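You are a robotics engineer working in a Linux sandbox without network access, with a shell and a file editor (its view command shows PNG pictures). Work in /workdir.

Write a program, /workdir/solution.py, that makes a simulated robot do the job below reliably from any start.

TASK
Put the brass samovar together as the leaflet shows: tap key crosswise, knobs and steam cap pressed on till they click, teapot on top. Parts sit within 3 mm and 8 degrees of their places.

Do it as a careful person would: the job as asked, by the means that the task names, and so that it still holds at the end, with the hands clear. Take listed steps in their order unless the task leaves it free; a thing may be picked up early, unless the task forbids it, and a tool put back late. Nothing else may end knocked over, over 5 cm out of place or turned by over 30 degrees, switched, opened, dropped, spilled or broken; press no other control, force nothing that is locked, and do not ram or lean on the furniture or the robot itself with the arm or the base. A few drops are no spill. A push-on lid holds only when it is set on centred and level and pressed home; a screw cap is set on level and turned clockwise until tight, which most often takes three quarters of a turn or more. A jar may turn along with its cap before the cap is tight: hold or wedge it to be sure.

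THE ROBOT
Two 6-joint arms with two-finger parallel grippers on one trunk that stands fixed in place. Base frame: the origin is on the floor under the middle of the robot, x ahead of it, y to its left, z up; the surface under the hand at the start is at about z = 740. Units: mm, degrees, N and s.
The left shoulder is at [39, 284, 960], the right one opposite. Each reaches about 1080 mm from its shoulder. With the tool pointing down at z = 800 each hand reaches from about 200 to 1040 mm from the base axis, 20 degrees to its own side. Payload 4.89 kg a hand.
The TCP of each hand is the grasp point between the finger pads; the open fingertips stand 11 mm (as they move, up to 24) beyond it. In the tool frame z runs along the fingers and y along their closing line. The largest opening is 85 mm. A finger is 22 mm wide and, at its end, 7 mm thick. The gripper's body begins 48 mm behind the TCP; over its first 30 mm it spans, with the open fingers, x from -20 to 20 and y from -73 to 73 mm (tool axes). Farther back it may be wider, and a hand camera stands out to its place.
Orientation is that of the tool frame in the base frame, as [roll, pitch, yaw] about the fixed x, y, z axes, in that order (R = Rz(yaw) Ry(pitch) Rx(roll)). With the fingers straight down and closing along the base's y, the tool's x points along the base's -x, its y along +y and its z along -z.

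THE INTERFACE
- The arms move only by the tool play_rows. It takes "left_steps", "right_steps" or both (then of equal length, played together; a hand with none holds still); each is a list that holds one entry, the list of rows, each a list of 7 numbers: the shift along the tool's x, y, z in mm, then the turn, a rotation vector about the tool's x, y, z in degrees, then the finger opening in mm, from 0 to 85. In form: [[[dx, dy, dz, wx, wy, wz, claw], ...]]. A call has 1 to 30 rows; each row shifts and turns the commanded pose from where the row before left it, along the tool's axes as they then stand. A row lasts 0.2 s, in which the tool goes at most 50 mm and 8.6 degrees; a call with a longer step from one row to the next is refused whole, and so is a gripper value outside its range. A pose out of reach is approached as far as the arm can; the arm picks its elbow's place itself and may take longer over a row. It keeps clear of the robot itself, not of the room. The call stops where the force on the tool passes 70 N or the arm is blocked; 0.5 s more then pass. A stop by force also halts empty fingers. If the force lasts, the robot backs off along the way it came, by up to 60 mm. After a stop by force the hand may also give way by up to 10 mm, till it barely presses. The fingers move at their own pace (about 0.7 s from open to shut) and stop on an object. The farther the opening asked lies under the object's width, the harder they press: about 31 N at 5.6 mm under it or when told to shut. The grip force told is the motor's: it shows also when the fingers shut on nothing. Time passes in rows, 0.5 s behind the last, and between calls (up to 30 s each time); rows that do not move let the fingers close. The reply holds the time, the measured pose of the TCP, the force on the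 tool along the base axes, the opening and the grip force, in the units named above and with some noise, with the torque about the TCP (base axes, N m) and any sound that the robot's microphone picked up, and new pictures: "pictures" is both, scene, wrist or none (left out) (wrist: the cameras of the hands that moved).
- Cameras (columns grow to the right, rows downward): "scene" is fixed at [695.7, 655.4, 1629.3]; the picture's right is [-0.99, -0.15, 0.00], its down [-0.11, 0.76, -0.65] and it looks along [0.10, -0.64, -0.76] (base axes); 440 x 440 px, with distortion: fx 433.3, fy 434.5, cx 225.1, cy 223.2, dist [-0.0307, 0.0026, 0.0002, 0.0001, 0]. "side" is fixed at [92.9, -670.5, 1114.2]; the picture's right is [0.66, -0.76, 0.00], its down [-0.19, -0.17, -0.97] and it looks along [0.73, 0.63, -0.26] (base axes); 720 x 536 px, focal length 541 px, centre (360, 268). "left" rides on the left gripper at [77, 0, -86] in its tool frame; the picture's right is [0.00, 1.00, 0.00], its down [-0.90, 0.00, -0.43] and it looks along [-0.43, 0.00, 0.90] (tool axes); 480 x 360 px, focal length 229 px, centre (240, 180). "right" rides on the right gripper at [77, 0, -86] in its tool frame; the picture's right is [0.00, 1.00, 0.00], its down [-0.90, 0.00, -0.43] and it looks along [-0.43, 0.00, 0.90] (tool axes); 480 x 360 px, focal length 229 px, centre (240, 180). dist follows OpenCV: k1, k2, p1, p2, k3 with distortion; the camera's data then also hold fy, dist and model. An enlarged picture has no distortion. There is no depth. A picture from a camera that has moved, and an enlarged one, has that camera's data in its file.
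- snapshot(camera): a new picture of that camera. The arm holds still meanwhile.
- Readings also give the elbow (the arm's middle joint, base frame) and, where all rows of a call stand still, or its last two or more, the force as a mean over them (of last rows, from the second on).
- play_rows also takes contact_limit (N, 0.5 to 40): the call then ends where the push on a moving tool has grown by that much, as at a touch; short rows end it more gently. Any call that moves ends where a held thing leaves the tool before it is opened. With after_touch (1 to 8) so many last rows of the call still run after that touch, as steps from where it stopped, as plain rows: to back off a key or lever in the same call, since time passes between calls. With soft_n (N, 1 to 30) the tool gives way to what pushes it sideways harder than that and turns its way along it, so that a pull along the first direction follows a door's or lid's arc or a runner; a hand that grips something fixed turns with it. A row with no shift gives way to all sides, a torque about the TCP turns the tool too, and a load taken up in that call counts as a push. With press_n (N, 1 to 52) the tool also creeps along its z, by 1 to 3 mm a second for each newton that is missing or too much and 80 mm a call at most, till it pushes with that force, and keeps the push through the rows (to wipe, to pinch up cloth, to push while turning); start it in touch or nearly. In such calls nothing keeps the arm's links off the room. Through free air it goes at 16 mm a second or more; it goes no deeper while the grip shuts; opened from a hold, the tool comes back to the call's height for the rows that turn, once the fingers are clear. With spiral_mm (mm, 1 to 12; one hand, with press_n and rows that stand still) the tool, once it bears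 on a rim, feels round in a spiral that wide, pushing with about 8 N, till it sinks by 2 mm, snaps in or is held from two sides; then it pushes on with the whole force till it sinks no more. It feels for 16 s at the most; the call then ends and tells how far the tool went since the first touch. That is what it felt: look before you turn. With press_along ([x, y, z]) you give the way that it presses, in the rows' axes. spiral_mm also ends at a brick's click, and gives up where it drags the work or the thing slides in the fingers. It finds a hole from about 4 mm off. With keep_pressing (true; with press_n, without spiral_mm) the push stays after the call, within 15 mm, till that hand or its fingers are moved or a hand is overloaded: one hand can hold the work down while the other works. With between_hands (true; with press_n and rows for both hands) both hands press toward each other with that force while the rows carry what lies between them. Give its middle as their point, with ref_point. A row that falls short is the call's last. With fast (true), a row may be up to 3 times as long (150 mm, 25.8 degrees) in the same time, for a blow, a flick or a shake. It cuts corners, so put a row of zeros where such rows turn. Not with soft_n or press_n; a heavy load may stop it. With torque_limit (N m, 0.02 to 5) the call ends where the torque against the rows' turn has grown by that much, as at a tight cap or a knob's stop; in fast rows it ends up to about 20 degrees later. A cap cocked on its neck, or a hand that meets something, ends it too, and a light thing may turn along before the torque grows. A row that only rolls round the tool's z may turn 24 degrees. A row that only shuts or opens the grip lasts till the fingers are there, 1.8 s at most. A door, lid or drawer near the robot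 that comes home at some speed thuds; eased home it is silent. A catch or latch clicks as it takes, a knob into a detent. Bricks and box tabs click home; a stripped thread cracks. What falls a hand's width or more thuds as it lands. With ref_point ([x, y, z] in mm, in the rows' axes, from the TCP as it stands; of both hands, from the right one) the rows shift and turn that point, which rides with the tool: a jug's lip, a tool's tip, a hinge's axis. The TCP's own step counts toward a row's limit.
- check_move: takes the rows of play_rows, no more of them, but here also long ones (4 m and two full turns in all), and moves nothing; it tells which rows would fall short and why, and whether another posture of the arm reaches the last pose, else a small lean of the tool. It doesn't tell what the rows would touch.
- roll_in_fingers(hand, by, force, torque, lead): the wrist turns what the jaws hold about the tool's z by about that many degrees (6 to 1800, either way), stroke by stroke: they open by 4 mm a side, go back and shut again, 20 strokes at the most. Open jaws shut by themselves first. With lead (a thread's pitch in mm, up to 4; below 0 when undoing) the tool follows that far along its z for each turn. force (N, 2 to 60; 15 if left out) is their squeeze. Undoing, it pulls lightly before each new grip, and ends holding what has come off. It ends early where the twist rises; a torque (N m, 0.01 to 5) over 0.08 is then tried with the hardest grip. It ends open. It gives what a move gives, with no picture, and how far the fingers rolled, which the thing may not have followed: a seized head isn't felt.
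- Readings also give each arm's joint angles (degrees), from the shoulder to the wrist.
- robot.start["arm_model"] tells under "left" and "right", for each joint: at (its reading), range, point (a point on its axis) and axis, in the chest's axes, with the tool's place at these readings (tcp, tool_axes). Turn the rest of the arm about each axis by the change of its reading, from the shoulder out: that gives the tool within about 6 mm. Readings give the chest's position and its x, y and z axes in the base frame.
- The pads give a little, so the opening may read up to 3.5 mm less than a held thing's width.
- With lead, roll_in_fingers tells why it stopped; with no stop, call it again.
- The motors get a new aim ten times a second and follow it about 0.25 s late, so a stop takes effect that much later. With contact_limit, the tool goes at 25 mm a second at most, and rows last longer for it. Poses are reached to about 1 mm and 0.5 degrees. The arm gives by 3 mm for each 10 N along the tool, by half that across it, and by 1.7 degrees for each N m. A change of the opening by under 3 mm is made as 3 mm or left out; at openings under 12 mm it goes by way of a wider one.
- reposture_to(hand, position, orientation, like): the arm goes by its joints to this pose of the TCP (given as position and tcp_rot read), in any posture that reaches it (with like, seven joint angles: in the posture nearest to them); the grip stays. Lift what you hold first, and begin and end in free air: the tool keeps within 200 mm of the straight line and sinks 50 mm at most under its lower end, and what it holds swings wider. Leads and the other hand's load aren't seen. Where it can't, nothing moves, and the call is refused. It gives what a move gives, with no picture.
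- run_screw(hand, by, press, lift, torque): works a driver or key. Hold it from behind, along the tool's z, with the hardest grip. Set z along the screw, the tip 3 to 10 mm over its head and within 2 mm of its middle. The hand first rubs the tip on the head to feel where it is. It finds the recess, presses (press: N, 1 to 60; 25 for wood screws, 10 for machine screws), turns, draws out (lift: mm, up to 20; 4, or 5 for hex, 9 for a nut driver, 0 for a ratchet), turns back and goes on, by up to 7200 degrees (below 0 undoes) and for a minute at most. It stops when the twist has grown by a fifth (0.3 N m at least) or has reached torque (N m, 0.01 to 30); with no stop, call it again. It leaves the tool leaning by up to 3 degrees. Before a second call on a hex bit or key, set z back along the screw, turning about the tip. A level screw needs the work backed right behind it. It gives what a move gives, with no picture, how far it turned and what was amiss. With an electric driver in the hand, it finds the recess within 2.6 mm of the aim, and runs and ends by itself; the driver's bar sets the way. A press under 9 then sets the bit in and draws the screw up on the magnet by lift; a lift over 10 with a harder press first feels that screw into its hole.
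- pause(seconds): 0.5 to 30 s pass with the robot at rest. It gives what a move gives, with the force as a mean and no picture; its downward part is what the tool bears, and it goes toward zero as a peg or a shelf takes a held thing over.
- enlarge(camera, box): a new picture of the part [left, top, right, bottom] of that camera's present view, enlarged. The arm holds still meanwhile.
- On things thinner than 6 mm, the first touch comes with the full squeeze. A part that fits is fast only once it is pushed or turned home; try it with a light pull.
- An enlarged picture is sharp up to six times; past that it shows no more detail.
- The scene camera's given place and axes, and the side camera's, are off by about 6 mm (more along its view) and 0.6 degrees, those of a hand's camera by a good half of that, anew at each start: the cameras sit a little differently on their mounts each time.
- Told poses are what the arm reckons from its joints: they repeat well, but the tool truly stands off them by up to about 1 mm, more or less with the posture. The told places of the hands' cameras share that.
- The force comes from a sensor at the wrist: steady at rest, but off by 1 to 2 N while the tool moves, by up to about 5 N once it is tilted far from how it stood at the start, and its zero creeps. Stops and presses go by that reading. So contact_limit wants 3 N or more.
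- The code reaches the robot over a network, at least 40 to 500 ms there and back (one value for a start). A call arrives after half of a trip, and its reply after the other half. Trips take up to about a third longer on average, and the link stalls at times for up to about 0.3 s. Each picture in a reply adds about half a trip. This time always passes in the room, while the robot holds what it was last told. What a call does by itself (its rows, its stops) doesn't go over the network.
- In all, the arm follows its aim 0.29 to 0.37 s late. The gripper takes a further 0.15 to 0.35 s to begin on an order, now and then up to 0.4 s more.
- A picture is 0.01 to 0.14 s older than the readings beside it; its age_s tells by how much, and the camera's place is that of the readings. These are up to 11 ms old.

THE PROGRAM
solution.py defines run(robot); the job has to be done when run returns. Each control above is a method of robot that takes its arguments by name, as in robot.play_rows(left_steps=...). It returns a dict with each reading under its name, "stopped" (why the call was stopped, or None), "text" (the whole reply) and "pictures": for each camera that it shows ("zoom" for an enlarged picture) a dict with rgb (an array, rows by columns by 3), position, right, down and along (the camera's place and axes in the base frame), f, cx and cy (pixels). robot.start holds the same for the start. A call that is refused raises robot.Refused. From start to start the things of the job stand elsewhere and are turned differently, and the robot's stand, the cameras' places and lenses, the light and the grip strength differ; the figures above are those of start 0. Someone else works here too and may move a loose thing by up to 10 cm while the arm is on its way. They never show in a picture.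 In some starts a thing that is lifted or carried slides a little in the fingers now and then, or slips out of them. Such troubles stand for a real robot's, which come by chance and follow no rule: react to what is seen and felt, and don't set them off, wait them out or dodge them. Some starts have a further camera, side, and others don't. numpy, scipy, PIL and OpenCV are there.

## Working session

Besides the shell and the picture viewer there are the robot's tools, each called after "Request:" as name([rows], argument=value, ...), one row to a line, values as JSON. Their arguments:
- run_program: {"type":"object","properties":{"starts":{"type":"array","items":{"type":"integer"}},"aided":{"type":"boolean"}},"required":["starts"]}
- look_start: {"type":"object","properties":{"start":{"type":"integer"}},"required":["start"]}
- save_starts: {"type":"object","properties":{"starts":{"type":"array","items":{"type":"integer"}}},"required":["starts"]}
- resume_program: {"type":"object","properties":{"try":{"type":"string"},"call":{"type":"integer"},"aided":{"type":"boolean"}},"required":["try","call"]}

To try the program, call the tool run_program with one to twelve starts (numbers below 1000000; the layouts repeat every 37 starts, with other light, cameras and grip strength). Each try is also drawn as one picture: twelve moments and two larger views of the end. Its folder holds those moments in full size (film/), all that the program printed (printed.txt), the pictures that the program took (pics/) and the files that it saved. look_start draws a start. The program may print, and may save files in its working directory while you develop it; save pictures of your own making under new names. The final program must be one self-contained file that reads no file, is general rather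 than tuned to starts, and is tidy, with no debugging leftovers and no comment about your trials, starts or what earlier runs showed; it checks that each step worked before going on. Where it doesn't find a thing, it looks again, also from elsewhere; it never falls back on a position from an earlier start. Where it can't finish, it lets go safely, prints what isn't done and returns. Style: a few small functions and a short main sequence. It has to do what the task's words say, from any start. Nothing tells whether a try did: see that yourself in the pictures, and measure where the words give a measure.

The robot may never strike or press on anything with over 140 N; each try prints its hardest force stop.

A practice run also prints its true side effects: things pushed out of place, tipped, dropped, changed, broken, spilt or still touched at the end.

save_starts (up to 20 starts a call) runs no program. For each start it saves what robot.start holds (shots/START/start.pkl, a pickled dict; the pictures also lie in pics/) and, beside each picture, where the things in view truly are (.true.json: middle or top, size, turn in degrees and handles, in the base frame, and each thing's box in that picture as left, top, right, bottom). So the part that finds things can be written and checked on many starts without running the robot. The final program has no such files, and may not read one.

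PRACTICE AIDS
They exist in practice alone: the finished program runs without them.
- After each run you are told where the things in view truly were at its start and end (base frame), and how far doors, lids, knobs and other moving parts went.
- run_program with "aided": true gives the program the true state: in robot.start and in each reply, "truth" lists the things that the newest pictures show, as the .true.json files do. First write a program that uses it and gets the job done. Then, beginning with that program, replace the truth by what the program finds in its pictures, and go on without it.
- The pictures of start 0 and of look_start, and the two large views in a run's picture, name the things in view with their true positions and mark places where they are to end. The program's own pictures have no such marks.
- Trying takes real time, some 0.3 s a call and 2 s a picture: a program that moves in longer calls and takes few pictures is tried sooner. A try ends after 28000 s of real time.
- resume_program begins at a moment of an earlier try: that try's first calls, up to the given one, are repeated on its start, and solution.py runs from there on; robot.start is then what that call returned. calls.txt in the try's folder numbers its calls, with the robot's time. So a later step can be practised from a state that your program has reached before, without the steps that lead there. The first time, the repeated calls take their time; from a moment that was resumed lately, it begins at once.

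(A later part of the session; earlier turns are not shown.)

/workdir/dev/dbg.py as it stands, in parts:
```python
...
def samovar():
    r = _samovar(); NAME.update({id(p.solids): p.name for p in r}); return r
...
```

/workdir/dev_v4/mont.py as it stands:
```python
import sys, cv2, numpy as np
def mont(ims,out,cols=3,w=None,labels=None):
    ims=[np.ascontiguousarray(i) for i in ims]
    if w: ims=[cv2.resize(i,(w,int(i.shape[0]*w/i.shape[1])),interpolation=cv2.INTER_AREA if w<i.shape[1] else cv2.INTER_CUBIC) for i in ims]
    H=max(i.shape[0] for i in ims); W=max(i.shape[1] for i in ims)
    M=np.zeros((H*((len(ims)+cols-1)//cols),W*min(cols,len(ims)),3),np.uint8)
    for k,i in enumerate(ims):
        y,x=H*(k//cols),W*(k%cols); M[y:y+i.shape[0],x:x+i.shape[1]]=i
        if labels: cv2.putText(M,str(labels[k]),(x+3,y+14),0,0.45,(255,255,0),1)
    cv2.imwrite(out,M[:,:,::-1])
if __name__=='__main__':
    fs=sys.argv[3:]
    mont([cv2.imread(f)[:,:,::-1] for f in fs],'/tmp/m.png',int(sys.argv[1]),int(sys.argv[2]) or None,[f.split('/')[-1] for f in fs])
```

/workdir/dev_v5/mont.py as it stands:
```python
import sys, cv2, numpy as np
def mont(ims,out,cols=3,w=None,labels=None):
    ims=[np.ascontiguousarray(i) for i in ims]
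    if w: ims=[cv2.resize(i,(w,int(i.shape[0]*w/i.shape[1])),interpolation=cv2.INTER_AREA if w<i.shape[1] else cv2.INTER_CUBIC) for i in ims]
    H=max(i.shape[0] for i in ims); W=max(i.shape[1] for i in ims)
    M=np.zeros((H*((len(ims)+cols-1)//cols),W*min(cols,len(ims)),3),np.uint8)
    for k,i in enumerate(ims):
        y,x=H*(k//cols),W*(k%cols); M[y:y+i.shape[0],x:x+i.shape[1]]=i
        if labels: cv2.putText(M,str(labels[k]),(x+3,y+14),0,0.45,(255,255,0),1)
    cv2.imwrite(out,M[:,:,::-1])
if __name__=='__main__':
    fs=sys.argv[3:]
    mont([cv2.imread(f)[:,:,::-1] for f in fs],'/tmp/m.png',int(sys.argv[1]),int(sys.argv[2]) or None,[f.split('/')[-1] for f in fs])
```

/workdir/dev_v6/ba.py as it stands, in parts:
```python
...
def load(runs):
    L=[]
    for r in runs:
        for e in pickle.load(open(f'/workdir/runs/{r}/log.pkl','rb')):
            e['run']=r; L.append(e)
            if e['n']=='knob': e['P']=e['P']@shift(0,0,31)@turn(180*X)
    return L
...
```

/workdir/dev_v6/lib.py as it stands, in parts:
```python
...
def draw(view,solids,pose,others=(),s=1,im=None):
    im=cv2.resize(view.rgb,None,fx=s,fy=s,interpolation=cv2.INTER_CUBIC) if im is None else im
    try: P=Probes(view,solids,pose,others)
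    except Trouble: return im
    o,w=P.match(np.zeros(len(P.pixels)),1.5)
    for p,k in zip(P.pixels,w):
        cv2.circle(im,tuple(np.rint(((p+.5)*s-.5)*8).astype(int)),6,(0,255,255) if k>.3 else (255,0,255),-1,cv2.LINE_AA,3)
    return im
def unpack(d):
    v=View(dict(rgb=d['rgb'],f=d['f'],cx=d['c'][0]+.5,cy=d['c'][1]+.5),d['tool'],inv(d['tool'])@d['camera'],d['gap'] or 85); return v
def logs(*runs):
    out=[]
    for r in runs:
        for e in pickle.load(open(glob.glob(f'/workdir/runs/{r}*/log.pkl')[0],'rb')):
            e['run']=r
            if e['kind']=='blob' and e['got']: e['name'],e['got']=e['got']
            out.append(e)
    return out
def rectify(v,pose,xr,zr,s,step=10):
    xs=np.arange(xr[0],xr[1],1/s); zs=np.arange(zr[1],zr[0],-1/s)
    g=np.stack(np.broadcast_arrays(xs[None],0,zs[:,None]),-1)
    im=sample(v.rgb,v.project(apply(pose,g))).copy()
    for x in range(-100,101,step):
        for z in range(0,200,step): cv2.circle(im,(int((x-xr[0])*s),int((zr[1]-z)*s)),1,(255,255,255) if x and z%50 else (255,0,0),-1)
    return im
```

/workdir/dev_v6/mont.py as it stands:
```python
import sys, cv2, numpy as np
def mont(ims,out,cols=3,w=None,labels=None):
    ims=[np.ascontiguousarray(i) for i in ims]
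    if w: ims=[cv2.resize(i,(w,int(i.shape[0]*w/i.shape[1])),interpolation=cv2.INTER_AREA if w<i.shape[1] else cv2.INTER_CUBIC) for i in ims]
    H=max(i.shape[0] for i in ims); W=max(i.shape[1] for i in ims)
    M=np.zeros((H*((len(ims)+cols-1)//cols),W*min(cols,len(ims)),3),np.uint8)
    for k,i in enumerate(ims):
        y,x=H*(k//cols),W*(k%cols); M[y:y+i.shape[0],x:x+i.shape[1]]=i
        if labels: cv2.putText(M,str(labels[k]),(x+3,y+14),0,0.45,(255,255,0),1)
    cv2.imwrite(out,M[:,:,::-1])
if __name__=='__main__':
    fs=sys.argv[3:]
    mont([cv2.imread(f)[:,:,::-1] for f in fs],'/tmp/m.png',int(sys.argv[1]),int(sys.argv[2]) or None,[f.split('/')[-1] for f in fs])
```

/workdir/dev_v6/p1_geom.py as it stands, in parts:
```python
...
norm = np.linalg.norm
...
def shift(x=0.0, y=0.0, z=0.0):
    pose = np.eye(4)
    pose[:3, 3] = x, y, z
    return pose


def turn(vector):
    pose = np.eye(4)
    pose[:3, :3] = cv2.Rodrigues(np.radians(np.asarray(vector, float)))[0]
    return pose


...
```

Request:
run_program(starts=[236,237,238,239,240,241,57,61,63,66])

```text
start 236: the program ran to its end; ended at 1290 s after 544 calls; force stops 0; side effects: none; picture: runs/051_start236/film.png
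truly, at the start (base frame, mm): fire grate middle [979.0, 143.0, 755.0], turned 100.0 degrees; samovar urn middle [879.0, 377.0, 824.0], turned 86.0 degrees; tap key middle [694.0, 35.0, 768.0], turned 55.0 degrees; samovar lid middle [851.0, -138.0, 753.0], turned 11.0 degrees; samovar crown middle [662.0, -281.0, 756.0], turned 180.0 degrees; small teapot middle [799.0, -322.0, 773.0], turned 20.0 degrees; small teapot lid middle [721.0, 149.0, 755.0], turned 178.0 degrees; lid knob middle [703.0, 84.0, 751.0], turned -165.0 degrees; lid knob middle [645.0, -30.0, 751.0], turned -99.0 degrees; steam cap middle [660.0, -127.0, 748.0], turned 38.0 degrees; key block middle [655.0, 280.0, 753.0], turned -90.0 degrees; samovar stand middle [820.0, 50.0, 767.0], turned -90.0 degrees
truly, at the end (base frame, mm): fire grate middle [820.0, 51.0, 785.0], turned 91.0 degrees; samovar urn middle [791.0, 49.0, 865.0], turned -89.0 degrees; tap key middle [729.0, 48.0, 848.0], turned 90.0 degrees; samovar lid middle [819.0, 50.0, 918.0], turned -90.0 degrees; samovar crown middle [819.0, 50.0, 951.0], turned -164.0 degrees; small teapot middle [820.0, 50.0, 986.0], turned -89.0 degrees; small teapot lid middle [819.0, 50.0, 1027.0], turned -130.0 degrees; lid knob middle [819.0, 98.0, 931.0], turned 86.0 degrees; lid knob middle [819.0, 2.0, 931.0], turned -130.0 degrees; steam cap middle [867.0, 50.0, 928.0], turned 3.0 degrees; key block middle [655.0, 280.0, 753.0], turned -90.0 degrees

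start 237: the program ran to its end; ended at 666 s after 276 calls; force stops 0; side effects: none; picture: runs/051_start237/film.png
truly, at the start (base frame, mm): fire grate middle [712.0, -155.0, 755.0], turned -16.0 degrees; samovar urn middle [1095.0, 129.0, 824.0], turned 177.0 degrees; tap key middle [891.0, 110.0, 768.0], turned 6.0 degrees; samovar lid middle [966.0, -241.0, 753.0], turned 178.0 degrees; samovar crown middle [756.0, -420.0, 756.0], turned -79.0 degrees; small teapot middle [955.0, -430.0, 773.0], turned 108.0 degrees; small teapot lid middle [690.0, 32.0, 755.0], turned 113.0 degrees; lid knob middle [775.0, -48.0, 751.0], turned -129.0 degrees; lid knob middle [721.0, -56.0, 751.0], turned -94.0 degrees; steam cap middle [789.0, -224.0, 748.0], turned -9.0 degrees; key block middle [705.0, 130.0, 753.0], turned -90.0 degrees
truly, at the end (base frame, mm): fire grate middle [870.0, -100.0, 785.0], turned -106.0 degrees; samovar urn middle [841.0, -100.0, 865.0], turned -90.0 degrees; tap key middle [779.0, -100.0, 848.0], turned 90.0 degrees; samovar lid middle [871.0, -100.0, 918.0], turned -90.0 degrees; samovar crown middle [870.0, -100.0, 951.0], turned -109.0 degrees; small teapot middle [870.0, -100.0, 986.0], turned -91.0 degrees; small teapot lid middle [870.0, -101.0, 1027.0], turned 63.0 degrees; lid knob middle [870.0, -52.0, 931.0], turned 94.0 degrees; lid knob middle [871.0, -148.0, 931.0], turned -137.0 degrees; steam cap middle [919.0, -100.0, 928.0], turned -174.0 degrees

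start 238: the program ran to its end; ended at 667 s after 242 calls; force stops 0; side effects: none; picture: runs/051_start238/film.png
truly, at the start (base frame, mm): fire grate middle [742.0, 225.0, 755.0], turned 80.0 degrees; samovar urn middle [988.0, 414.0, 824.0], turned 32.0 degrees; tap key middle [936.0, 196.0, 768.0], turned -7.0 degrees; samovar lid middle [791.0, -149.0, 753.0], turned -172.0 degrees; samovar crown middle [666.0, -304.0, 756.0], turned 151.0 degrees; small teapot middle [782.0, -332.0, 773.0], turned -88.0 degrees; small teapot lid middle [642.0, 145.0, 755.0], turned 44.0 degrees; lid knob middle [911.0, 29.0, 751.0], turned 70.0 degrees; lid knob middle [812.0, 245.0, 751.0], turned -132.0 degrees; steam cap middle [645.0, -125.0, 748.0], turned -178.0 degrees; key block middle [655.0, 330.0, 753.0], turned -90.0 degrees
truly, at the end (base frame, mm): fire grate middle [820.0, 100.0, 785.0], turned 50.0 degrees; samovar urn middle [793.0, 99.0, 865.0], turned -90.0 degrees; tap key middle [732.0, 99.0, 848.0], turned 90.0 degrees; samovar lid middle [822.0, 98.0, 918.0], turned -90.0 degrees; samovar crown middle [822.0, 99.0, 951.0], turned -179.0 degrees; small teapot middle [821.0, 100.0, 986.0], turned -90.0 degrees; small teapot lid middle [821.0, 98.0, 1027.0], turned 145.0 degrees; lid knob middle [822.0, 50.0, 931.0], turned -145.0 degrees; lid knob middle [822.0, 146.0, 931.0], turned 131.0 degrees; steam cap middle [870.0, 98.0, 928.0], turned 159.0 degrees; key block middle [655.0, 330.0, 753.0], turned -90.0 degrees

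start 239: the program ran to its end; ended at 594 s after 252 calls; force stops 0; side effects: none; picture: runs/051_start239/film.png
truly, at the start (base frame, mm): fire grate middle [706.0, -123.0, 755.0], turned -141.0 degrees; samovar urn middle [983.0, 238.0, 824.0], turned 154.0 degrees; tap key middle [619.0, 365.0, 768.0], turned -80.0 degrees; samovar lid middle [904.0, -212.0, 753.0], turned -97.0 degrees; samovar crown middle [716.0, -390.0, 756.0], turned 149.0 degrees; small teapot middle [897.0, -474.0, 773.0], turned -96.0 degrees; small teapot lid middle [797.0, 113.0, 755.0], turned 14.0 degrees; lid knob middle [982.0, -21.0, 751.0], turned 150.0 degrees; lid knob middle [717.0, -209.0, 751.0], turned -30.0 degrees; steam cap middle [657.0, -306.0, 748.0], turned 131.0 degrees; key block middle [655.0, 180.0, 753.0], turned -90.0 degrees; samovar stand middle [820.0, -50.0, 767.0], turned -90.0 degrees
truly, at the end (base frame, mm): fire grate middle [820.0, -50.0, 785.0], turned -91.0 degrees; samovar urn middle [792.0, -50.0, 865.0], turned -90.0 degrees; tap key middle [731.0, -50.0, 848.0], turned -90.0 degrees; samovar lid middle [821.0, -50.0, 918.0], turned -91.0 degrees; samovar crown middle [820.0, -50.0, 951.0], turned 79.0 degrees; small teapot middle [820.0, -50.0, 986.0], turned -90.0 degrees; small teapot lid middle [819.0, -51.0, 1027.0], turned 55.0 degrees; lid knob middle [821.0, -2.0, 931.0], turned 114.0 degrees; lid knob middle [820.0, -98.0, 931.0], turned -128.0 degrees; steam cap middle [869.0, -51.0, 928.0], turned -154.0 degrees

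start 240: the program ran to its end; ended at 658 s after 261 calls; force stops 0; side effects: none; picture: runs/051_start240/film.png
truly, at the start (base frame, mm): fire grate middle [642.0, 97.0, 755.0], turned 36.0 degrees; samovar urn middle [890.0, 315.0, 824.0], turned 66.0 degrees; tap key middle [790.0, 146.0, 768.0], turned 73.0 degrees; samovar lid middle [845.0, -171.0, 753.0], turned -72.0 degrees; samovar crown middle [778.0, -352.0, 756.0], turned -15.0 degrees; small teapot middle [840.0, -493.0, 773.0], turned -166.0 degrees; small teapot lid middle [710.0, 435.0, 755.0], turned 140.0 degrees; lid knob middle [726.0, -153.0, 751.0], turned 72.0 degrees; lid knob middle [935.0, -299.0, 751.0], turned -150.0 degrees; steam cap middle [987.0, -263.0, 748.0], turned 88.0 degrees; key block middle [655.0, 230.0, 753.0], turned -90.0 degrees
truly, at the end (base frame, mm): fire grate middle [820.0, 0.0, 785.0], turned -44.0 degrees; samovar urn middle [792.0, -2.0, 865.0], turned -90.0 degrees; tap key middle [731.0, -1.0, 848.0], turned 90.0 degrees; samovar lid middle [821.0, -1.0, 918.0], turned -90.0 degrees; samovar crown middle [820.0, -1.0, 951.0], turned -45.0 degrees; small teapot middle [820.0, -1.0, 986.0], turned -90.0 degrees; small teapot lid middle [821.0, -2.0, 1027.0], turned -150.0 degrees; lid knob middle [821.0, 47.0, 931.0], turned 141.0 degrees; lid knob middle [821.0, -49.0, 931.0], turned -111.0 degrees; steam cap middle [869.0, -1.0, 928.0], turned -171.0 degrees

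start 241: the program ran to its end; ended at 670 s after 277 calls; force stops 0; side effects: none; picture: runs/051_start241/film.png
truly, at the start (base frame, mm): fire grate middle [722.0, 26.0, 755.0], turned 64.0 degrees; samovar urn middle [913.0, 377.0, 824.0], turned 47.0 degrees; tap key middle [719.0, 80.0, 748.0], turned -136.0 degrees; samovar lid middle [839.0, -182.0, 753.0], turned 62.0 degrees; samovar crown middle [828.0, -434.0, 756.0], turned 30.0 degrees; small teapot middle [974.0, -465.0, 773.0], turned 34.0 degrees; small teapot lid middle [841.0, 174.0, 755.0], turned -5.0 degrees; lid knob middle [950.0, 93.0, 751.0], turned 156.0 degrees; lid knob middle [704.0, -159.0, 751.0], turned -75.0 degrees; steam cap middle [957.0, -246.0, 748.0], turned 33.0 degrees; key block middle [724.0, 168.0, 753.0], turned -71.0 degrees
truly, at the end (base frame, mm): fire grate middle [870.0, 0.0, 785.0], turned 75.0 degrees; samovar urn middle [843.0, -1.0, 865.0], turned -90.0 degrees; tap key middle [781.0, -2.0, 848.0], turned -94.0 degrees; samovar lid middle [871.0, 0.0, 918.0], turned -90.0 degrees; samovar crown middle [871.0, 0.0, 951.0], turned 63.0 degrees; small teapot middle [871.0, 1.0, 986.0], turned -89.0 degrees; small teapot lid middle [870.0, 1.0, 1027.0], turned -4.0 degrees; lid knob middle [871.0, 48.0, 931.0], turned 163.0 degrees; lid knob middle [871.0, -48.0, 931.0], turned -132.0 degrees; steam cap middle [919.0, 0.0, 928.0], turned -156.0 degrees

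start 57: the program ran to its end; ended at 769 s after 329 calls; force stops 0; side effects: none; picture: runs/051_start57/film.png
truly, at the start (base frame, mm): fire grate middle [662.0, 16.0, 755.0], turned -19.0 degrees; samovar urn middle [913.0, 341.0, 824.0], turned 133.0 degrees; tap key middle [611.0, -72.0, 768.0], turned 41.0 degrees; samovar lid middle [911.0, -165.0, 753.0], turned -30.0 degrees; samovar crown middle [742.0, -327.0, 756.0], turned -80.0 degrees; small teapot middle [956.0, -350.0, 773.0], turned 64.0 degrees; small teapot lid middle [729.0, 401.0, 755.0], turned 62.0 degrees; lid knob middle [773.0, -159.0, 751.0], turned 142.0 degrees; lid knob middle [922.0, -10.0, 751.0], turned 137.0 degrees; steam cap middle [654.0, -406.0, 748.0], turned 54.0 degrees; key block middle [655.0, 230.0, 753.0], turned -90.0 degrees; samovar stand middle [820.0, 0.0, 767.0], turned -90.0 degrees
truly, at the end (base frame, mm): fire grate middle [820.0, -1.0, 785.0], turned -158.0 degrees; samovar urn middle [792.0, -1.0, 865.0], turned -90.0 degrees; tap key middle [730.0, 0.0, 848.0], turned -90.0 degrees; samovar lid middle [821.0, -1.0, 918.0], turned -90.0 degrees; samovar crown middle [820.0, 0.0, 951.0], turned -150.0 degrees; small teapot middle [821.0, 2.0, 986.0], turned -90.0 degrees; small teapot lid middle [820.0, 2.0, 1027.0], turned 132.0 degrees; lid knob middle [821.0, -49.0, 931.0], turned -131.0 degrees; lid knob middle [821.0, 47.0, 931.0], turned 131.0 degrees; steam cap middle [869.0, -1.0, 928.0], turned -173.0 degrees

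start 61: the program ran to its end; ended at 613 s after 260 calls; force stops 0; side effects: none; picture: runs/051_start61/film.png
truly, at the start (base frame, mm): fire grate middle [646.0, 132.0, 755.0], turned -147.0 degrees; samovar urn middle [1034.0, 285.0, 824.0], turned -32.0 degrees; tap key middle [838.0, 220.0, 768.0], turned -162.0 degrees; samovar lid middle [782.0, -119.0, 753.0], turned -80.0 degrees; samovar crown middle [671.0, -368.0, 756.0], turned 121.0 degrees; small teapot middle [870.0, -325.0, 773.0], turned -42.0 degrees; small teapot lid middle [785.0, 447.0, 755.0], turned -31.0 degrees; lid knob middle [730.0, 257.0, 751.0], turned 51.0 degrees; lid knob middle [731.0, 127.0, 751.0], turned 2.0 degrees; steam cap middle [688.0, 33.0, 748.0], turned -51.0 degrees; key block middle [655.0, 330.0, 753.0], turned -90.0 degrees
truly, at the end (base frame, mm): fire grate middle [819.0, 100.0, 785.0], turned -87.0 degrees; samovar urn middle [791.0, 100.0, 865.0], turned -90.0 degrees; tap key middle [729.0, 99.0, 848.0], turned -90.0 degrees; samovar lid middle [820.0, 100.0, 918.0], turned -90.0 degrees; samovar crown middle [820.0, 100.0, 951.0], turned 51.0 degrees; small teapot middle [820.0, 100.0, 986.0], turned -90.0 degrees; small teapot lid middle [820.0, 101.0, 1027.0], turned -61.0 degrees; lid knob middle [820.0, 148.0, 931.0], turned 131.0 degrees; lid knob middle [820.0, 52.0, 931.0], turned -123.0 degrees; steam cap middle [868.0, 100.0, 928.0], turned -69.0 degrees; key block middle [655.0, 330.0, 753.0], turned -90.0 degrees

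start 63: the program ran to its end; ended at 569 s after 243 calls; force stops 0; side effects: none; picture: runs/051_start63/film.png
truly, at the start (base frame, mm): fire grate middle [699.0, -162.0, 755.0], turned 147.0 degrees; samovar urn middle [958.0, 104.0, 824.0], turned -88.0 degrees; tap key middle [833.0, 289.0, 768.0], turned -158.0 degrees; samovar lid middle [862.0, -304.0, 753.0], turned -109.0 degrees; samovar crown middle [747.0, -473.0, 756.0], turned 4.0 degrees; small teapot middle [899.0, -564.0, 773.0], turned -8.0 degrees; small teapot lid middle [693.0, -19.0, 755.0], turned 12.0 degrees; lid knob middle [778.0, -156.0, 751.0], turned 159.0 degrees; lid knob middle [719.0, -273.0, 751.0], turned 146.0 degrees; steam cap middle [890.0, -411.0, 748.0], turned -13.0 degrees; key block middle [705.0, 130.0, 753.0], turned -90.0 degrees
truly, at the end (base frame, mm): fire grate middle [870.0, -100.0, 785.0], turned -12.0 degrees; samovar urn middle [842.0, -100.0, 865.0], turned -90.0 degrees; tap key middle [781.0, -100.0, 848.0], turned -91.0 degrees; samovar lid middle [871.0, -101.0, 918.0], turned -90.0 degrees; samovar crown middle [870.0, -100.0, 951.0], turned 65.0 degrees; small teapot middle [870.0, -101.0, 986.0], turned -90.0 degrees; small teapot lid middle [868.0, -102.0, 1027.0], turned -38.0 degrees; lid knob middle [871.0, -53.0, 931.0], turned 140.0 degrees; lid knob middle [871.0, -149.0, 931.0], turned -130.0 degrees; steam cap middle [919.0, -101.0, 928.0], turned 163.0 degrees

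start 66: the program ran to its end; ended at 656 s after 271 calls; force stops 0; side effects: none; picture: runs/051_start66/film.png
truly, at the start (base frame, mm): fire grate middle [689.0, -103.0, 755.0], turned -68.0 degrees; samovar urn middle [897.0, 137.0, 824.0], turned 28.0 degrees; tap key middle [610.0, -18.0, 768.0], turned 51.0 degrees; samovar lid middle [815.0, -264.0, 753.0], turned -117.0 degrees; samovar crown middle [660.0, -330.0, 756.0], turned -60.0 degrees; small teapot middle [878.0, -458.0, 773.0], turned -58.0 degrees; small teapot lid middle [710.0, 218.0, 755.0], turned -112.0 degrees; lid knob middle [964.0, -81.0, 751.0], turned 67.0 degrees; lid knob middle [601.0, -76.0, 751.0], turned -48.0 degrees; steam cap middle [744.0, -433.0, 748.0], turned 96.0 degrees; key block middle [655.0, 130.0, 753.0], turned -90.0 degrees; samovar stand middle [820.0, -100.0, 767.0], turned -90.0 degrees
truly, at the end (base frame, mm): fire grate middle [819.0, -100.0, 785.0], turned 72.0 degrees; samovar urn middle [792.0, -100.0, 865.0], turned -90.0 degrees; tap key middle [730.0, -100.0, 848.0], turned -90.0 degrees; samovar lid middle [821.0, -99.0, 918.0], turned -90.0 degrees; samovar crown middle [821.0, -100.0, 951.0], turned 80.0 degrees; small teapot middle [822.0, -100.0, 986.0], turned -89.0 degrees; small teapot lid middle [821.0, -100.0, 1027.0], turned -131.0 degrees; lid knob middle [821.0, -51.0, 931.0], turned -2.0 degrees; lid knob middle [820.0, -147.0, 931.0], turned -131.0 degrees; steam cap middle [869.0, -99.0, 928.0], turned -147.0 degrees
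```

```bash
cd /workdir/runs; grep -c "reach" 051_*/dbg.txt | tr '\n' ' '; echo; for r in 051_*; do echo "== $r: $(grep -h 'TROUBLE in move' $r/dbg.txt | sed 's/.*move : //' | sort | uniq -c | tr '\n' ';' | tr -s ' ')"; done; grep -E "TROUBLE|^ *[0-9]+ #[0-9]+ DO|PLAN|reach|SLIP" 051_start236/dbg.txt | cut -c1-150
```

```text
051_start236/dbg.txt:0 051_start237/dbg.txt:0 051_start238/dbg.txt:0 051_start239/dbg.txt:0 051_start240/dbg.txt:0 051_start241/dbg.txt:0 051_start57/dbg.txt:0 051_start61/dbg.txt:0 051_start63/dbg.txt:0 051_start66/dbg.txt:0 
== 051_start236:  1 the fingers missed the left knob; 4 the left knob does not go down into its place; 1 the part slipped out of the left hand;
== 051_start237: 
== 051_start238:  1 the teapot is not where it should be;
== 051_start239: 
== 051_start240:  1 the fingers missed the teapot; 1 the urn is not where it should be;
== 051_start241: 
== 051_start57:  1 the left knob does not go down into its place; 1 the part slipped out of the left hand; 1 the urn is not where it should be;
== 051_start61:  1 the fingers missed the steam cap;
== 051_start63:  1 the lid is not where it should be;
== 051_start66:  1 the part slipped out of the right hand;
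   54 #38 PLAN grate left w 12 SEAT az-20 tilt20 q6 -12 sp34 -> az-30 tilt20 q6 -14 sp54 0.2s
   96 #53 PLAN tap key right w 35 ('rest', array([ 740. , -119.8,  740. ]), 1) az-109 tilt0 q6 61 sp54 -> az0 tilt0 q6 13 sp57 0.6s
  137 #66 PLAN left knob left w 21.8 ('rest', array([646.5, 127.6, 750.9]), 0) az20 tilt0 q6 32 sp57 -> az-120 tilt0 q6 -15 sp57 4.6s
  168 #74 TROUBLE in move : the fingers missed the left knob
  173 #77 PLAN urn left w 44.8 SEAT az106 tilt10 q6 -78 sp47 -> az-70 tilt10 q6 125 sp46 0.2s
  200 #84     SLIP at [865.  177.9 955.5]  in row 26 (left hand): the he []
  200 #84 DO put_back
  205 #87 TROUBLE in move : the part slipped out of the left hand
  210 #91 PLAN urn left w 44.8 SEAT az-50 tilt10 q6 -49 sp51 -> az0 tilt10 q6 17 sp49 0.2s
  250 #105 PLAN tap key right w 35 SEAT az0 tilt0 q6 13 sp57 -> az-107 tilt0 q6 25 sp50 0.1s
  292 #120 PLAN lid right w 56.8 SEAT az121 tilt10 q6 -114 sp43 -> az20 tilt10 q6 3 sp34 0.2s
  339 #135 PLAN left knob left w 21.8 SEAT az155 tilt20 q6 -7 sp54 -> az-50 tilt70 q6 -22 sp27 0.5s
  436 #186 DO put_back
  451 #191 TROUBLE in move : the left knob does not go down into its place
  455 #194 PLAN left knob left w 21.8 SEAT az155 tilt20 q6 -7 sp54 -> az-50 tilt70 q6 -22 sp27 3.3s
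  546 #243 DO put_back
  561 #248 TROUBLE in move : the left knob does not go down into its place
  566 #251 PLAN left knob left w 21.8 SEAT az155 tilt20 q6 -7 sp54 -> az-52 tilt70 q6 -24 sp27 8.9s
  662 #300 DO put_back
  677 #305 TROUBLE in move : the left knob does not go down into its place
  682 #308 PLAN left knob left w 21.8 ('rest', array([646.7, 112.1, 750.9]), 0) az153 tilt0 q6 -9 sp50 -> az-60 tilt0 q6 45 sp57 10.4s
  724 #320 PLAN left knob left w 21.8 SEAT az-150 tilt20 q6 38 sp60 -> az-52 tilt70 q6 -24 sp27 0.6s
  815 #371 DO put_back
  830 #376 TROUBLE in move : the left knob does not go down into its place
  835 #379 PLAN left knob left w 21.8 SEAT az-151 tilt20 q6 -142 sp31 -> az-62 tilt70 q6 145 sp17 1.1s
  891 #399 PLAN right knob right w 21.8 SEAT az-99 tilt20 q6 -51 sp41 -> az50 tilt70 q6 -17 sp27 1.0s
  944 #421 DO press_home
  974 #433 PLAN steam cap right w 16.9 ('rest', array([ 668.7, -133.6,  748.4]), 0) az43 tilt0 q6 -24 sp56 -> az-120 tilt0 q6 43 sp57 11.1s
 1023 #446 PLAN steam cap right w 16.9 ('rest', array([ 680. , -139.8,  740. ]), 1) az150 tilt60 q6 18 sp30 -> az120 tilt30 q6 -121 sp49 10.7s
 1069 #459 PLAN steam cap left w 16.9 SEAT az-70 tilt10 q6 -39 sp49 -> az-20 tilt10 q6 -4 sp36 0.3s
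 1129 #485 DO press_home
 1154 #498 PLAN crown left w 74 SEAT az-50 tilt10 q6 -9 sp32 -> az-30 tilt10 q6 -13 sp47 0.3s
 1191 #512 PLAN teapot right w 47.6 SEAT az120 tilt20 q6 -130 sp43 -> az11 tilt20 q6 13 sp38 0.2s
 1236 #527 PLAN teapot lid left w 16 SEAT az-80 tilt10 q6 -72 sp60 -> az-29 tilt10 q6 -13 sp38 0.4s
```

```bash
cd /workdir/runs; grep CAL 051_start236/dbg.txt 051_start57/dbg.txt; awk '{n=substr($2,2)+0} n>=120 && n<=172' 051_start236/dbg.txt | cut -c1-170; echo; grep -E "TROUBLE|^ *[0-9]+ #[0-9]+ DO|PLAN.*knob|SLIP" 051_start57/dbg.txt | cut -c1-150
```

```text
051_start236/dbg.txt:    6 #3 CAL left 0.77 10 [-0.5  0.3  0.5] [-0.1 -0.2  0.3]
051_start236/dbg.txt:   14 #6 CAL right 0.78 10 [ 2.  -0.4  5.2] [-0.1 -0.4  0.2]
051_start57/dbg.txt:    6 #3 CAL left 0.82 10 [ 3.4 -3.   1.5] [-0.2 -0.3 -0.5]
051_start57/dbg.txt:   13 #6 CAL right 0.77 10 [-1.9 -2.7  6.2] [0.2 0.  0. ]
  292 #120   look put   tap key sup 0.75 0.75 0.75 d [-0.1 -1.2 -0.8] [-0.  -0.2  0.3] at [729.2  48.  820.7] 
  292 #120 PLAN lid right w 56.8 SEAT az121 tilt10 q6 -114 sp43 -> az20 tilt10 q6 3 sp34 0.2s
  299 #122   look table lid sup 0.65 0.60 0.61 d [-2.9  3.9  2.2] [ 0.   0.  -0.1] at [ 850.7 -137.2  738.9] 
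  299 #122   look table lid sup 0.74 0.74 0.74 d [ 0.3 -0.4  0.6] [0. 0. 0.] at [ 851.  -137.6  739.6] 
  309 #124     lower z 772.6 to go [ 0.6 -0.7 -0.3] F [-0.1 -0.3  0. ] gap 71.5  
  322 #128   look hand  lid sup 0.78 0.78 0.78 d [-0.4  1.   0.1] [-0.1 -0.  -0.4] at [820.2  50.8 961.5] 
  322 #129   look seat  urn sup 0.79 0.79 0.79 d [0.  0.3 0.3] [0.  0.  0.3] at [819.7  49.6 781.1] 
  335 #132     lower z 937.8 to go [ 0.7 -0.7 -8.8] F [-0.6 -0.8  0.3] gap 56.0 touch 
  339 #135   look put   lid sup 0.73 0.73 0.74 d [-1.1  0.5 -0.6] [ 0.3  0.  -0.2] at [818.6  50.1 904.4] 
  339 #135   look put   lid sup 0.74 0.73 0.73 d [-0. -0.  0.] [-0. -0.  0.] at [818.6  50.  904.4] 
  339 #135 PLAN left knob left w 21.8 SEAT az155 tilt20 q6 -7 sp54 -> az-50 tilt70 q6 -22 sp27 0.5s
  352 #138   look table left knob sup 0.74 0.74 0.74 0.15 0.11 0.16 0.10 0.19 0.74 0.16 0.15 0.16 0.14 0.17 0.27 0.17 0.14 0.15 0.12 0.18 0.51 0.21 0.11 0.17 0.14 0.14 0.
  360 #140     lower z 769.5 to go [0.4 0.4 0.2] F [ 0.6 -0.1  0.6] gap 35.5  
  371 #144   look hand  left knob sup 0.88 0.88 0.88 d [ 0.4 -0.2 -0.6] [0.4 0.2 0. ] at [817.5  98.  942.3] 
  371 #145   look seat  lid sup 0.54 0.58 0.59 d [ 0.6 -1.3 -0.1] [ 0.   0.  -0.3] at [819.2  48.7 904.5] 
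  376 #147     lower z 950.3 to go [  0.2   0.8 -17.4] F [ 2.5 -1.7  0.1] gap 21.5 touch 
  378 #148     feel_down z 950.3 to go [0.1 0.  0. ] F [ 2.3 -1.6 -0.7] gap 21.5  
  379 #149     feel_down z 950.2 to go [ 0.1 -0.  -1.4] F [ 2.3 -1.6  1.6] gap 21.5  
  381 #150     feel_down z 950.2 to go [ 0.3 -0.1 -2.9] F [ 2.6 -1.7  6. ] gap 21.5  
  383 #151     feel_down z 950.1 to go [ 0.5 -0.3 -4.3] F [ 2.9 -1.8  8.1] gap 21.5  
  384 #152     feel_down z 950.2 to go [ 0.4 -0.1 -1. ] F [ 2.8 -2.   2.2] gap 21.5  
  386 #154   look hand  left knob sup 0.87 0.87 0.87 d [-0.  0.  0.] [-0.   0.1  0. ] at [819.   96.5 942.7] 
  386 #155   look seat  lid sup 0.52 0.53 0.53 d [ 0.3 -0.3  0.2] [0.  0.  0.1] at [819.5  48.4 904.8] 
  391 #157     lower z 949.9 to go [  0.8   0.1 -17.5] F [ 2.1 -1.4  0.2] gap 21.5 touch 
  392 #158     feel_down z 949.9 to go [0.1 0.2 0. ] F [ 1.8 -1.6 -0.6] gap 21.5  
  394 #159     feel_down z 949.8 to go [ 0.2  0.2 -1.4] F [ 2.  -1.8  1.4] gap 21.5  
  396 #160     feel_down z 949.8 to go [ 0.1  0.2 -2.9] F [-0.3 -1.2  5.4] gap 21.5  
  398 #161     feel_down z 949.7 to go [-0.1  0.1 -4.3] F [ 2.2 -2.1  7.3] gap 21.5  
  399 #162     feel_down z 949.7 to go [ 0.1 -0.1 -5.8] F [ 2.4 -1.9 11.4] gap 21.5  
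  401 #163     feel_down z 949.8 to go [-0.2  0.2 -1.3] F [ 1.4 -2.1  2.8] gap 21.5  
  402 #165   look hand  left knob sup 0.87 0.87 0.87 d [-0.  0.  0.] [ 0.1  0.2 -0. ] at [819.3  96.4 943.6] 
  402 #166   look seat  lid sup 0.54 0.54 0.54 d [ 0.2 -0.   0.2] [ 0.  0. -0.] at [819.7  48.4 904.9] 
  408 #168     lower z 950.2 to go [ -0.6   0.2 -18.3] F [ 2.5 -1.5 -0.1] gap 21.5 touch 
  409 #169     feel_down z 950.2 to go [0.1 0.  0. ] F [ 2.1 -1.5 -0.9] gap 21.5  
  411 #170     feel_down z 950.2 to go [ 0.1 -0.1 -1.5] F [ 2.1 -1.5  1.2] gap 21.5  
  412 #171     feel_down z 950.1 to go [ 0.4 -0.1 -2.9] F [ 2.3 -1.7  5.2] gap 21.5  
  414 #172     feel_down z 950.1 to go [ 0.5 -0.2 -4.4] F [ 2.7 -1.7  7.2] gap 21.5  

   72 #45     SLIP at [661.4  16.2 796.4]  in row 4 (left hand): the hel []
   72 #45 DO put_back
   77 #48 TROUBLE in move : the part slipped out of the left hand
  117 #65 PLAN left knob left w 21.8 ('rest', array([772.1, 233.3, 750.9]), 0) az-43 tilt20 q6 -25 sp28 -> az-60 tilt20 q6 -59 sp58 8.0s
  159 #79 TROUBLE in move : the urn is not where it should be
  294 #128 PLAN left knob left w 21.8 SEAT az120 tilt20 q6 -48 sp42 -> az-50 tilt70 q6 -19 sp27 0.4s
  380 #178 DO put_back
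  394 #183 TROUBLE in move : the left knob does not go down into its place
  398 #186 PLAN left knob left w 21.8 SEAT az121 tilt10 q6 129 sp44 -> az-60 tilt80 q6 164 sp9 0.8s
  443 #205 PLAN right knob right w 21.8 SEAT az142 tilt30 q6 37 sp44 -> az50 tilt60 q6 -26 sp38 0.3s
```

```bash
cd /workdir/runs; grep -l "does not go down" */dbg.txt | tr '\n' ' '; awk '{n=substr($2,2)+0} n>=379 && n<=399' 051_start236/dbg.txt | grep -v " press " | cut -c1-150;  awk '{n=substr($2,2)+0} n>=128 && n<=205' 051_start57/dbg.txt | grep "look \(hand\|seat\|put\)\|lower"| cut -c1-150; cd ../dev; cat > tv.py <<'E'
from lib import *
P={p.name:p for p in samovar()}; fs=[]
for run,ns in (('051_start236',(145,166)),('051_start57',None)):
    L=[e for e in logs(run) if e['kind']=='seat ' and e['name']=='lid']
    for e in ([e for e in L if e['n'] in ns] if ns else [L[0],L[4]]):
        v=unpack(e['view']); f='/tmp/%s_%d.png'%(run[-3:],e['n']); fs.append(f)
        cv2.imwrite(f,draw(v,P['lid'].solids,e['got'],[(P[n].solids,p) for n,p in e['others']],2)[...,::-1])
import os; os.system('python mont.py 2 900 '+' '.join(fs))
E
python tv.py
```

```text
009_start0/dbg.txt 027_start74/dbg.txt 031_start160/dbg.txt 032_start150/dbg.txt 033_start165/dbg.txt 035_start198/dbg.txt 051_start236/dbg.txt 051_start57/dbg.txt   835 #379   blob [661.4 118.4] ('left knob', '[659.2 118.4 750.7]', 'tilt 90 yaw 119')  0.58 0s
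  835 #379 PLAN left knob left w 21.8 SEAT az-151 tilt20 q6 -142 sp31 -> az-62 tilt70 q6 145 sp17 1.1s
  844 #381   look table left knob sup 0.74 0.74 0.74 0.15 0.15 0.19 0.09 0.11 0.18 0.23 0.74 0.22 0.17 0.14 0.10 0.14 0.17 0.17 0.19 0.13 0.13 0.24 0.
  853 #383     lower z 770.1 to go [-0.1  0.4  0.4] F [ 0.8 -0.3  0.4] gap 35.5  
  871 #388   look hand  left knob sup 0.66 0.67 0.67 d [ 0.4  0.3 -0.6] [-0.4  0.4  0.1] at [820.5  94.5 944. ] 
  871 #389   look seat  lid sup 0.63 0.69 0.69 d [-1.3  3.5 -0.1] [-0.   0.   2.3] at [818.2  50.1 904.6] 
  878 #391     lower z 941.9 to go [  0.1  -0.2 -10.2] F [ 1.8 -1.2 -0.4] gap 21.5 touch 
  891 #399 PLAN right knob right w 21.8 SEAT az-99 tilt20 q6 -51 sp41 -> az50 tilt70 q6 -17 sp27 1.0s
  294 #128   look put   lid sup 0.73 0.73 0.73 d [-0.   0.3 -0. ] [0.  0.  0.2] at [820.8  -0.  904.6] 
  294 #128   look put   lid sup 0.73 0.73 0.73 d [ 0.  0. -0.] [-0. -0.  0.] at [820.8  -0.  904.6] 
  314 #133     lower z 768.6 to go [-1.3  0.9 -0. ] F [1.1 0.1 1.4] gap 35.5  
  324 #137   look hand  left knob sup 0.87 0.87 0.87 d [0.2 0.5 0. ] [ 0.   0.2 -0.3] at [821.6  47.1 943. ] 
  324 #138   look seat  lid sup 0.68 0.68 0.68 d [ 0.6 -1.9 -0.4] [-0.   0.  -0.2] at [821.4  -1.9 904.3] 
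  329 #140     lower z 950.0 to go [ -0.4   0.9 -18.2] F [ 0.5 -0.9  1.5] gap 21.6 touch 
  339 #148   look hand  left knob sup 0.88 0.88 0.88 d [ 0.  0. -0.] [ 0.1  0.1 -0.1] at [821.6  45.9 942.1] 
  339 #149   look seat  lid sup 0.57 0.65 0.66 d [ 0.1 -0.1 -0.2] [-0.  0.  0.] at [821.6  -2.  904.5] 
  344 #151     lower z 949.9 to go [  0.4   0.1 -17.1] F [ 0.1 -0.8  0.8] gap 21.6 touch 
  352 #158   look hand  left knob sup 0.87 0.87 0.87 d [-0. -0. -0.] [ 0.   0.1 -0. ] at [821.6  46.3 942.6] 
  352 #159   look seat  lid sup 0.56 0.56 0.56 d [ 0.2 -0.1 -0. ] [-0.   0.  -0.1] at [821.7  -2.2 904.7] 
  357 #161     lower z 949.8 to go [ -0.2   0.2 -17.3] F [ 0.  -1.1  1.3] gap 21.6 touch 
  367 #169   look hand  left knob sup 0.88 0.88 0.88 d [-0. -0. -0.] [-0.   0.1  0. ] at [822.2  46.  942.6] 
  367 #170   look seat  lid sup 0.57 0.57 0.57 d [ 0.1  0.1 -0.2] [-0.   0.   0.2] at [821.8  -2.1 904.5] 
  372 #172     lower z 950.1 to go [ -0.2  -0.3 -17.6] F [ 1.1 -1.1  1.7] gap 21.6 touch 
  390 #181     lower z 771.9 to go [  1.5  -0.7 -31.8] F [0.9 0.3 2.5] gap 21.6 touch 
  414 #190     lower z 770.6 to go [-0.7  0.2 -0.4] F [1.2 0.  1.1] gap 36.0  
  425 #194   look hand  left knob sup 0.76 0.76 0.76 d [ 0.6  0.2 -0.4] [-0.5  0.2 -0. ] at [821.4  46.5 944.5] 
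  425 #195   look seat  lid sup 0.67 0.67 0.67 d [-1.7  1.4 -0.7] [-0.  0. -0.] at [820.1  -0.7 904. ] 
  431 #197     lower z 937.7 to go [ -0.5  -0.8 -11.2] F [ 0.7 -1.5  1.4] gap 21.6 touch 
```

View /tmp/m.png

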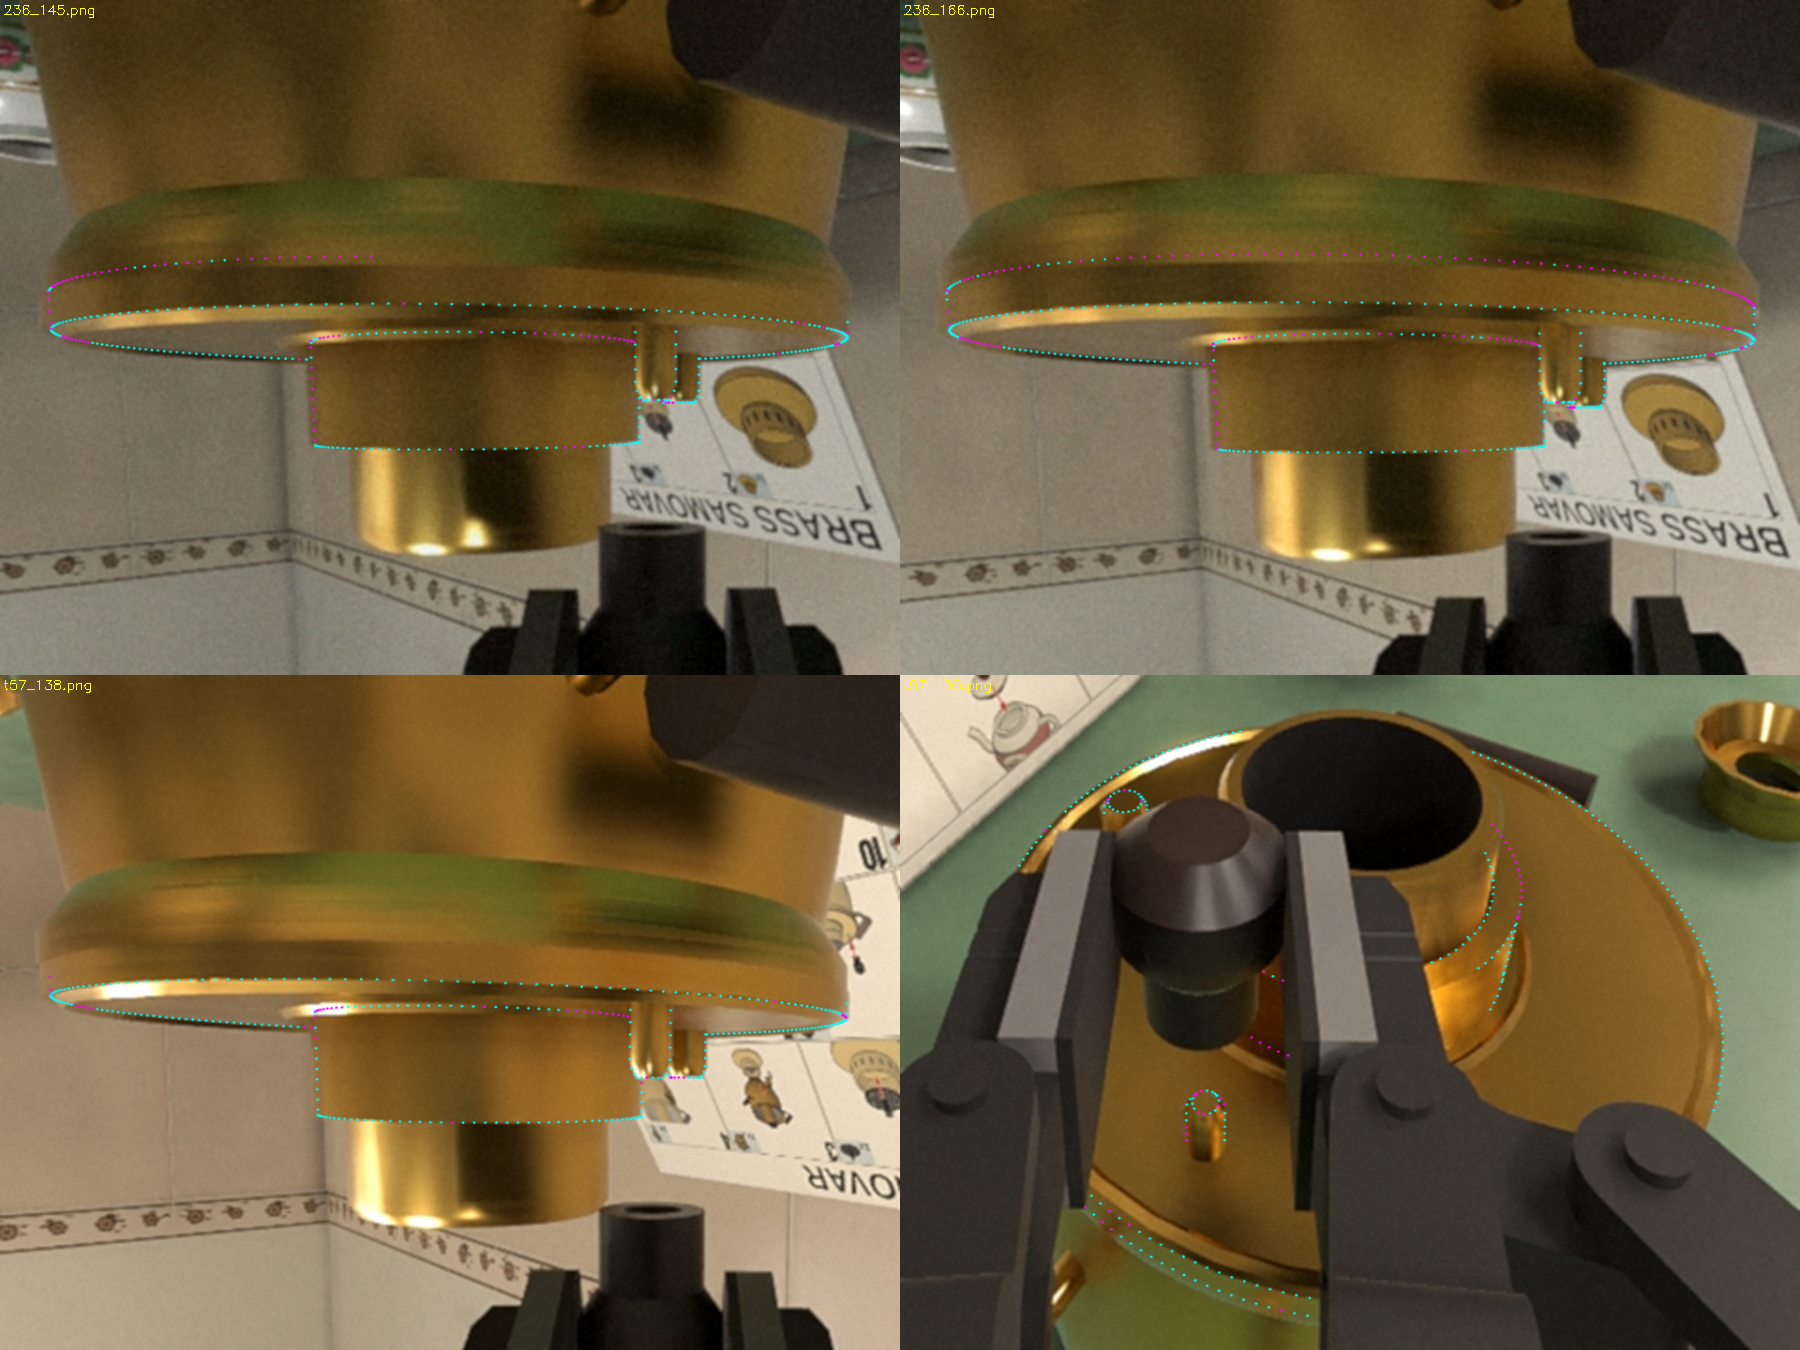

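```bash
cd /workdir/dev; cat > trim.py <<'E'
from lib import *
P={p.name:p for p in samovar()}; lid=P['lid']
E=[]
for f in sorted(glob.glob('/workdir/runs/03[459]_*/log.pkl')+glob.glob('/workdir/runs/051_*/log.pkl')):
    L=pickle.load(open(f,'rb')); first=[e for e in L if e['kind']=='seat ' and e['name']=='lid'][:1]
    for e in first: e['run']=f.split('/')[-2]; E.append(e)
pickle.dump(E,open('/tmp/lidseat.pkl','wb'))
ims=[]
for e in E:
    v=unpack(e['view']); d=e['pose'][:3,3]+10*Z-v.eye; el=np.degrees(np.arctan2(-d[2],norm(d[:2]))); u=d[:2]/norm(d[:2])
    print(e['run'],'el %.0f'%el,'along %.1f'%((e['got']-e['pose'])[:2,3]@u),end=' | ')
    if el<12 and len(ims)<4:
        T=shift(*e['pose'][:3,3])@turn((np.degrees(np.arctan2(u[1],u[0]))+90)*Z)
        ims.append(np.hstack([rectify(v,T,(-72,-48),(-8,18),16,2),rectify(v,T,(48,72),(-8,18),16,2)]))
cv2.imwrite('/tmp/m.png',np.vstack([np.hstack(ims[:2]),np.hstack(ims[2:4])])[...,::-1])
E
python trim.py
```

```text
034_start188 el 11 along 1.0 | 034_start189 el 18 along 0.3 | 034_start190 el 5 along 0.9 | 034_start191 el 59 along -0.1 | 034_start192 el 66 along 0.4 | 034_start193 el 5 along 0.8 | 034_start194 el 72 along -0.6 | 034_start195 el 66 along -0.0 | 034_start196 el 59 along -1.2 | 034_start197 el 65 along -1.3 | 035_start198 el -8 along 1.3 | 035_start199 el -4 along 0.5 | 035_start200 el 18 along 0.5 | 035_start201 el 11 along 0.3 | 035_start202 el 12 along 1.4 | 035_start203 el 66 along 0.2 | 035_start204 el 18 along 0.2 | 035_start222 el 20 along -0.2 | 035_start223 el 70 along 0.0 | 035_start224 el 18 along 0.4 | 039_start225 el 10 along 0.7 | 039_start226 el 19 along 0.8 | 039_start227 el 3 along -0.1 | 039_start228 el 60 along -0.7 | 039_start229 el 65 along -0.7 | 039_start230 el 7 along 1.2 | 039_start231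 el 72 along 0.2 | 039_start232 el 66 along -0.6 | 039_start233 el 59 along 0.0 | 039_start234 el 65 along -0.6 | 051_start236 el 4 along 1.4 | 051_start237 el 59 along 0.2 | 051_start238 el 11 along 0.8 | 051_start239 el 11 along 1.4 | 051_start240 el 26 along -0.1 | 051_start241 el 19 along 0.2 | 051_start57 el 3 along 2.0 | 051_start61 el 10 along 0.2 | 051_start63 el 65 along -0.4 | 051_start66 el 12 along 0.3 | 
```

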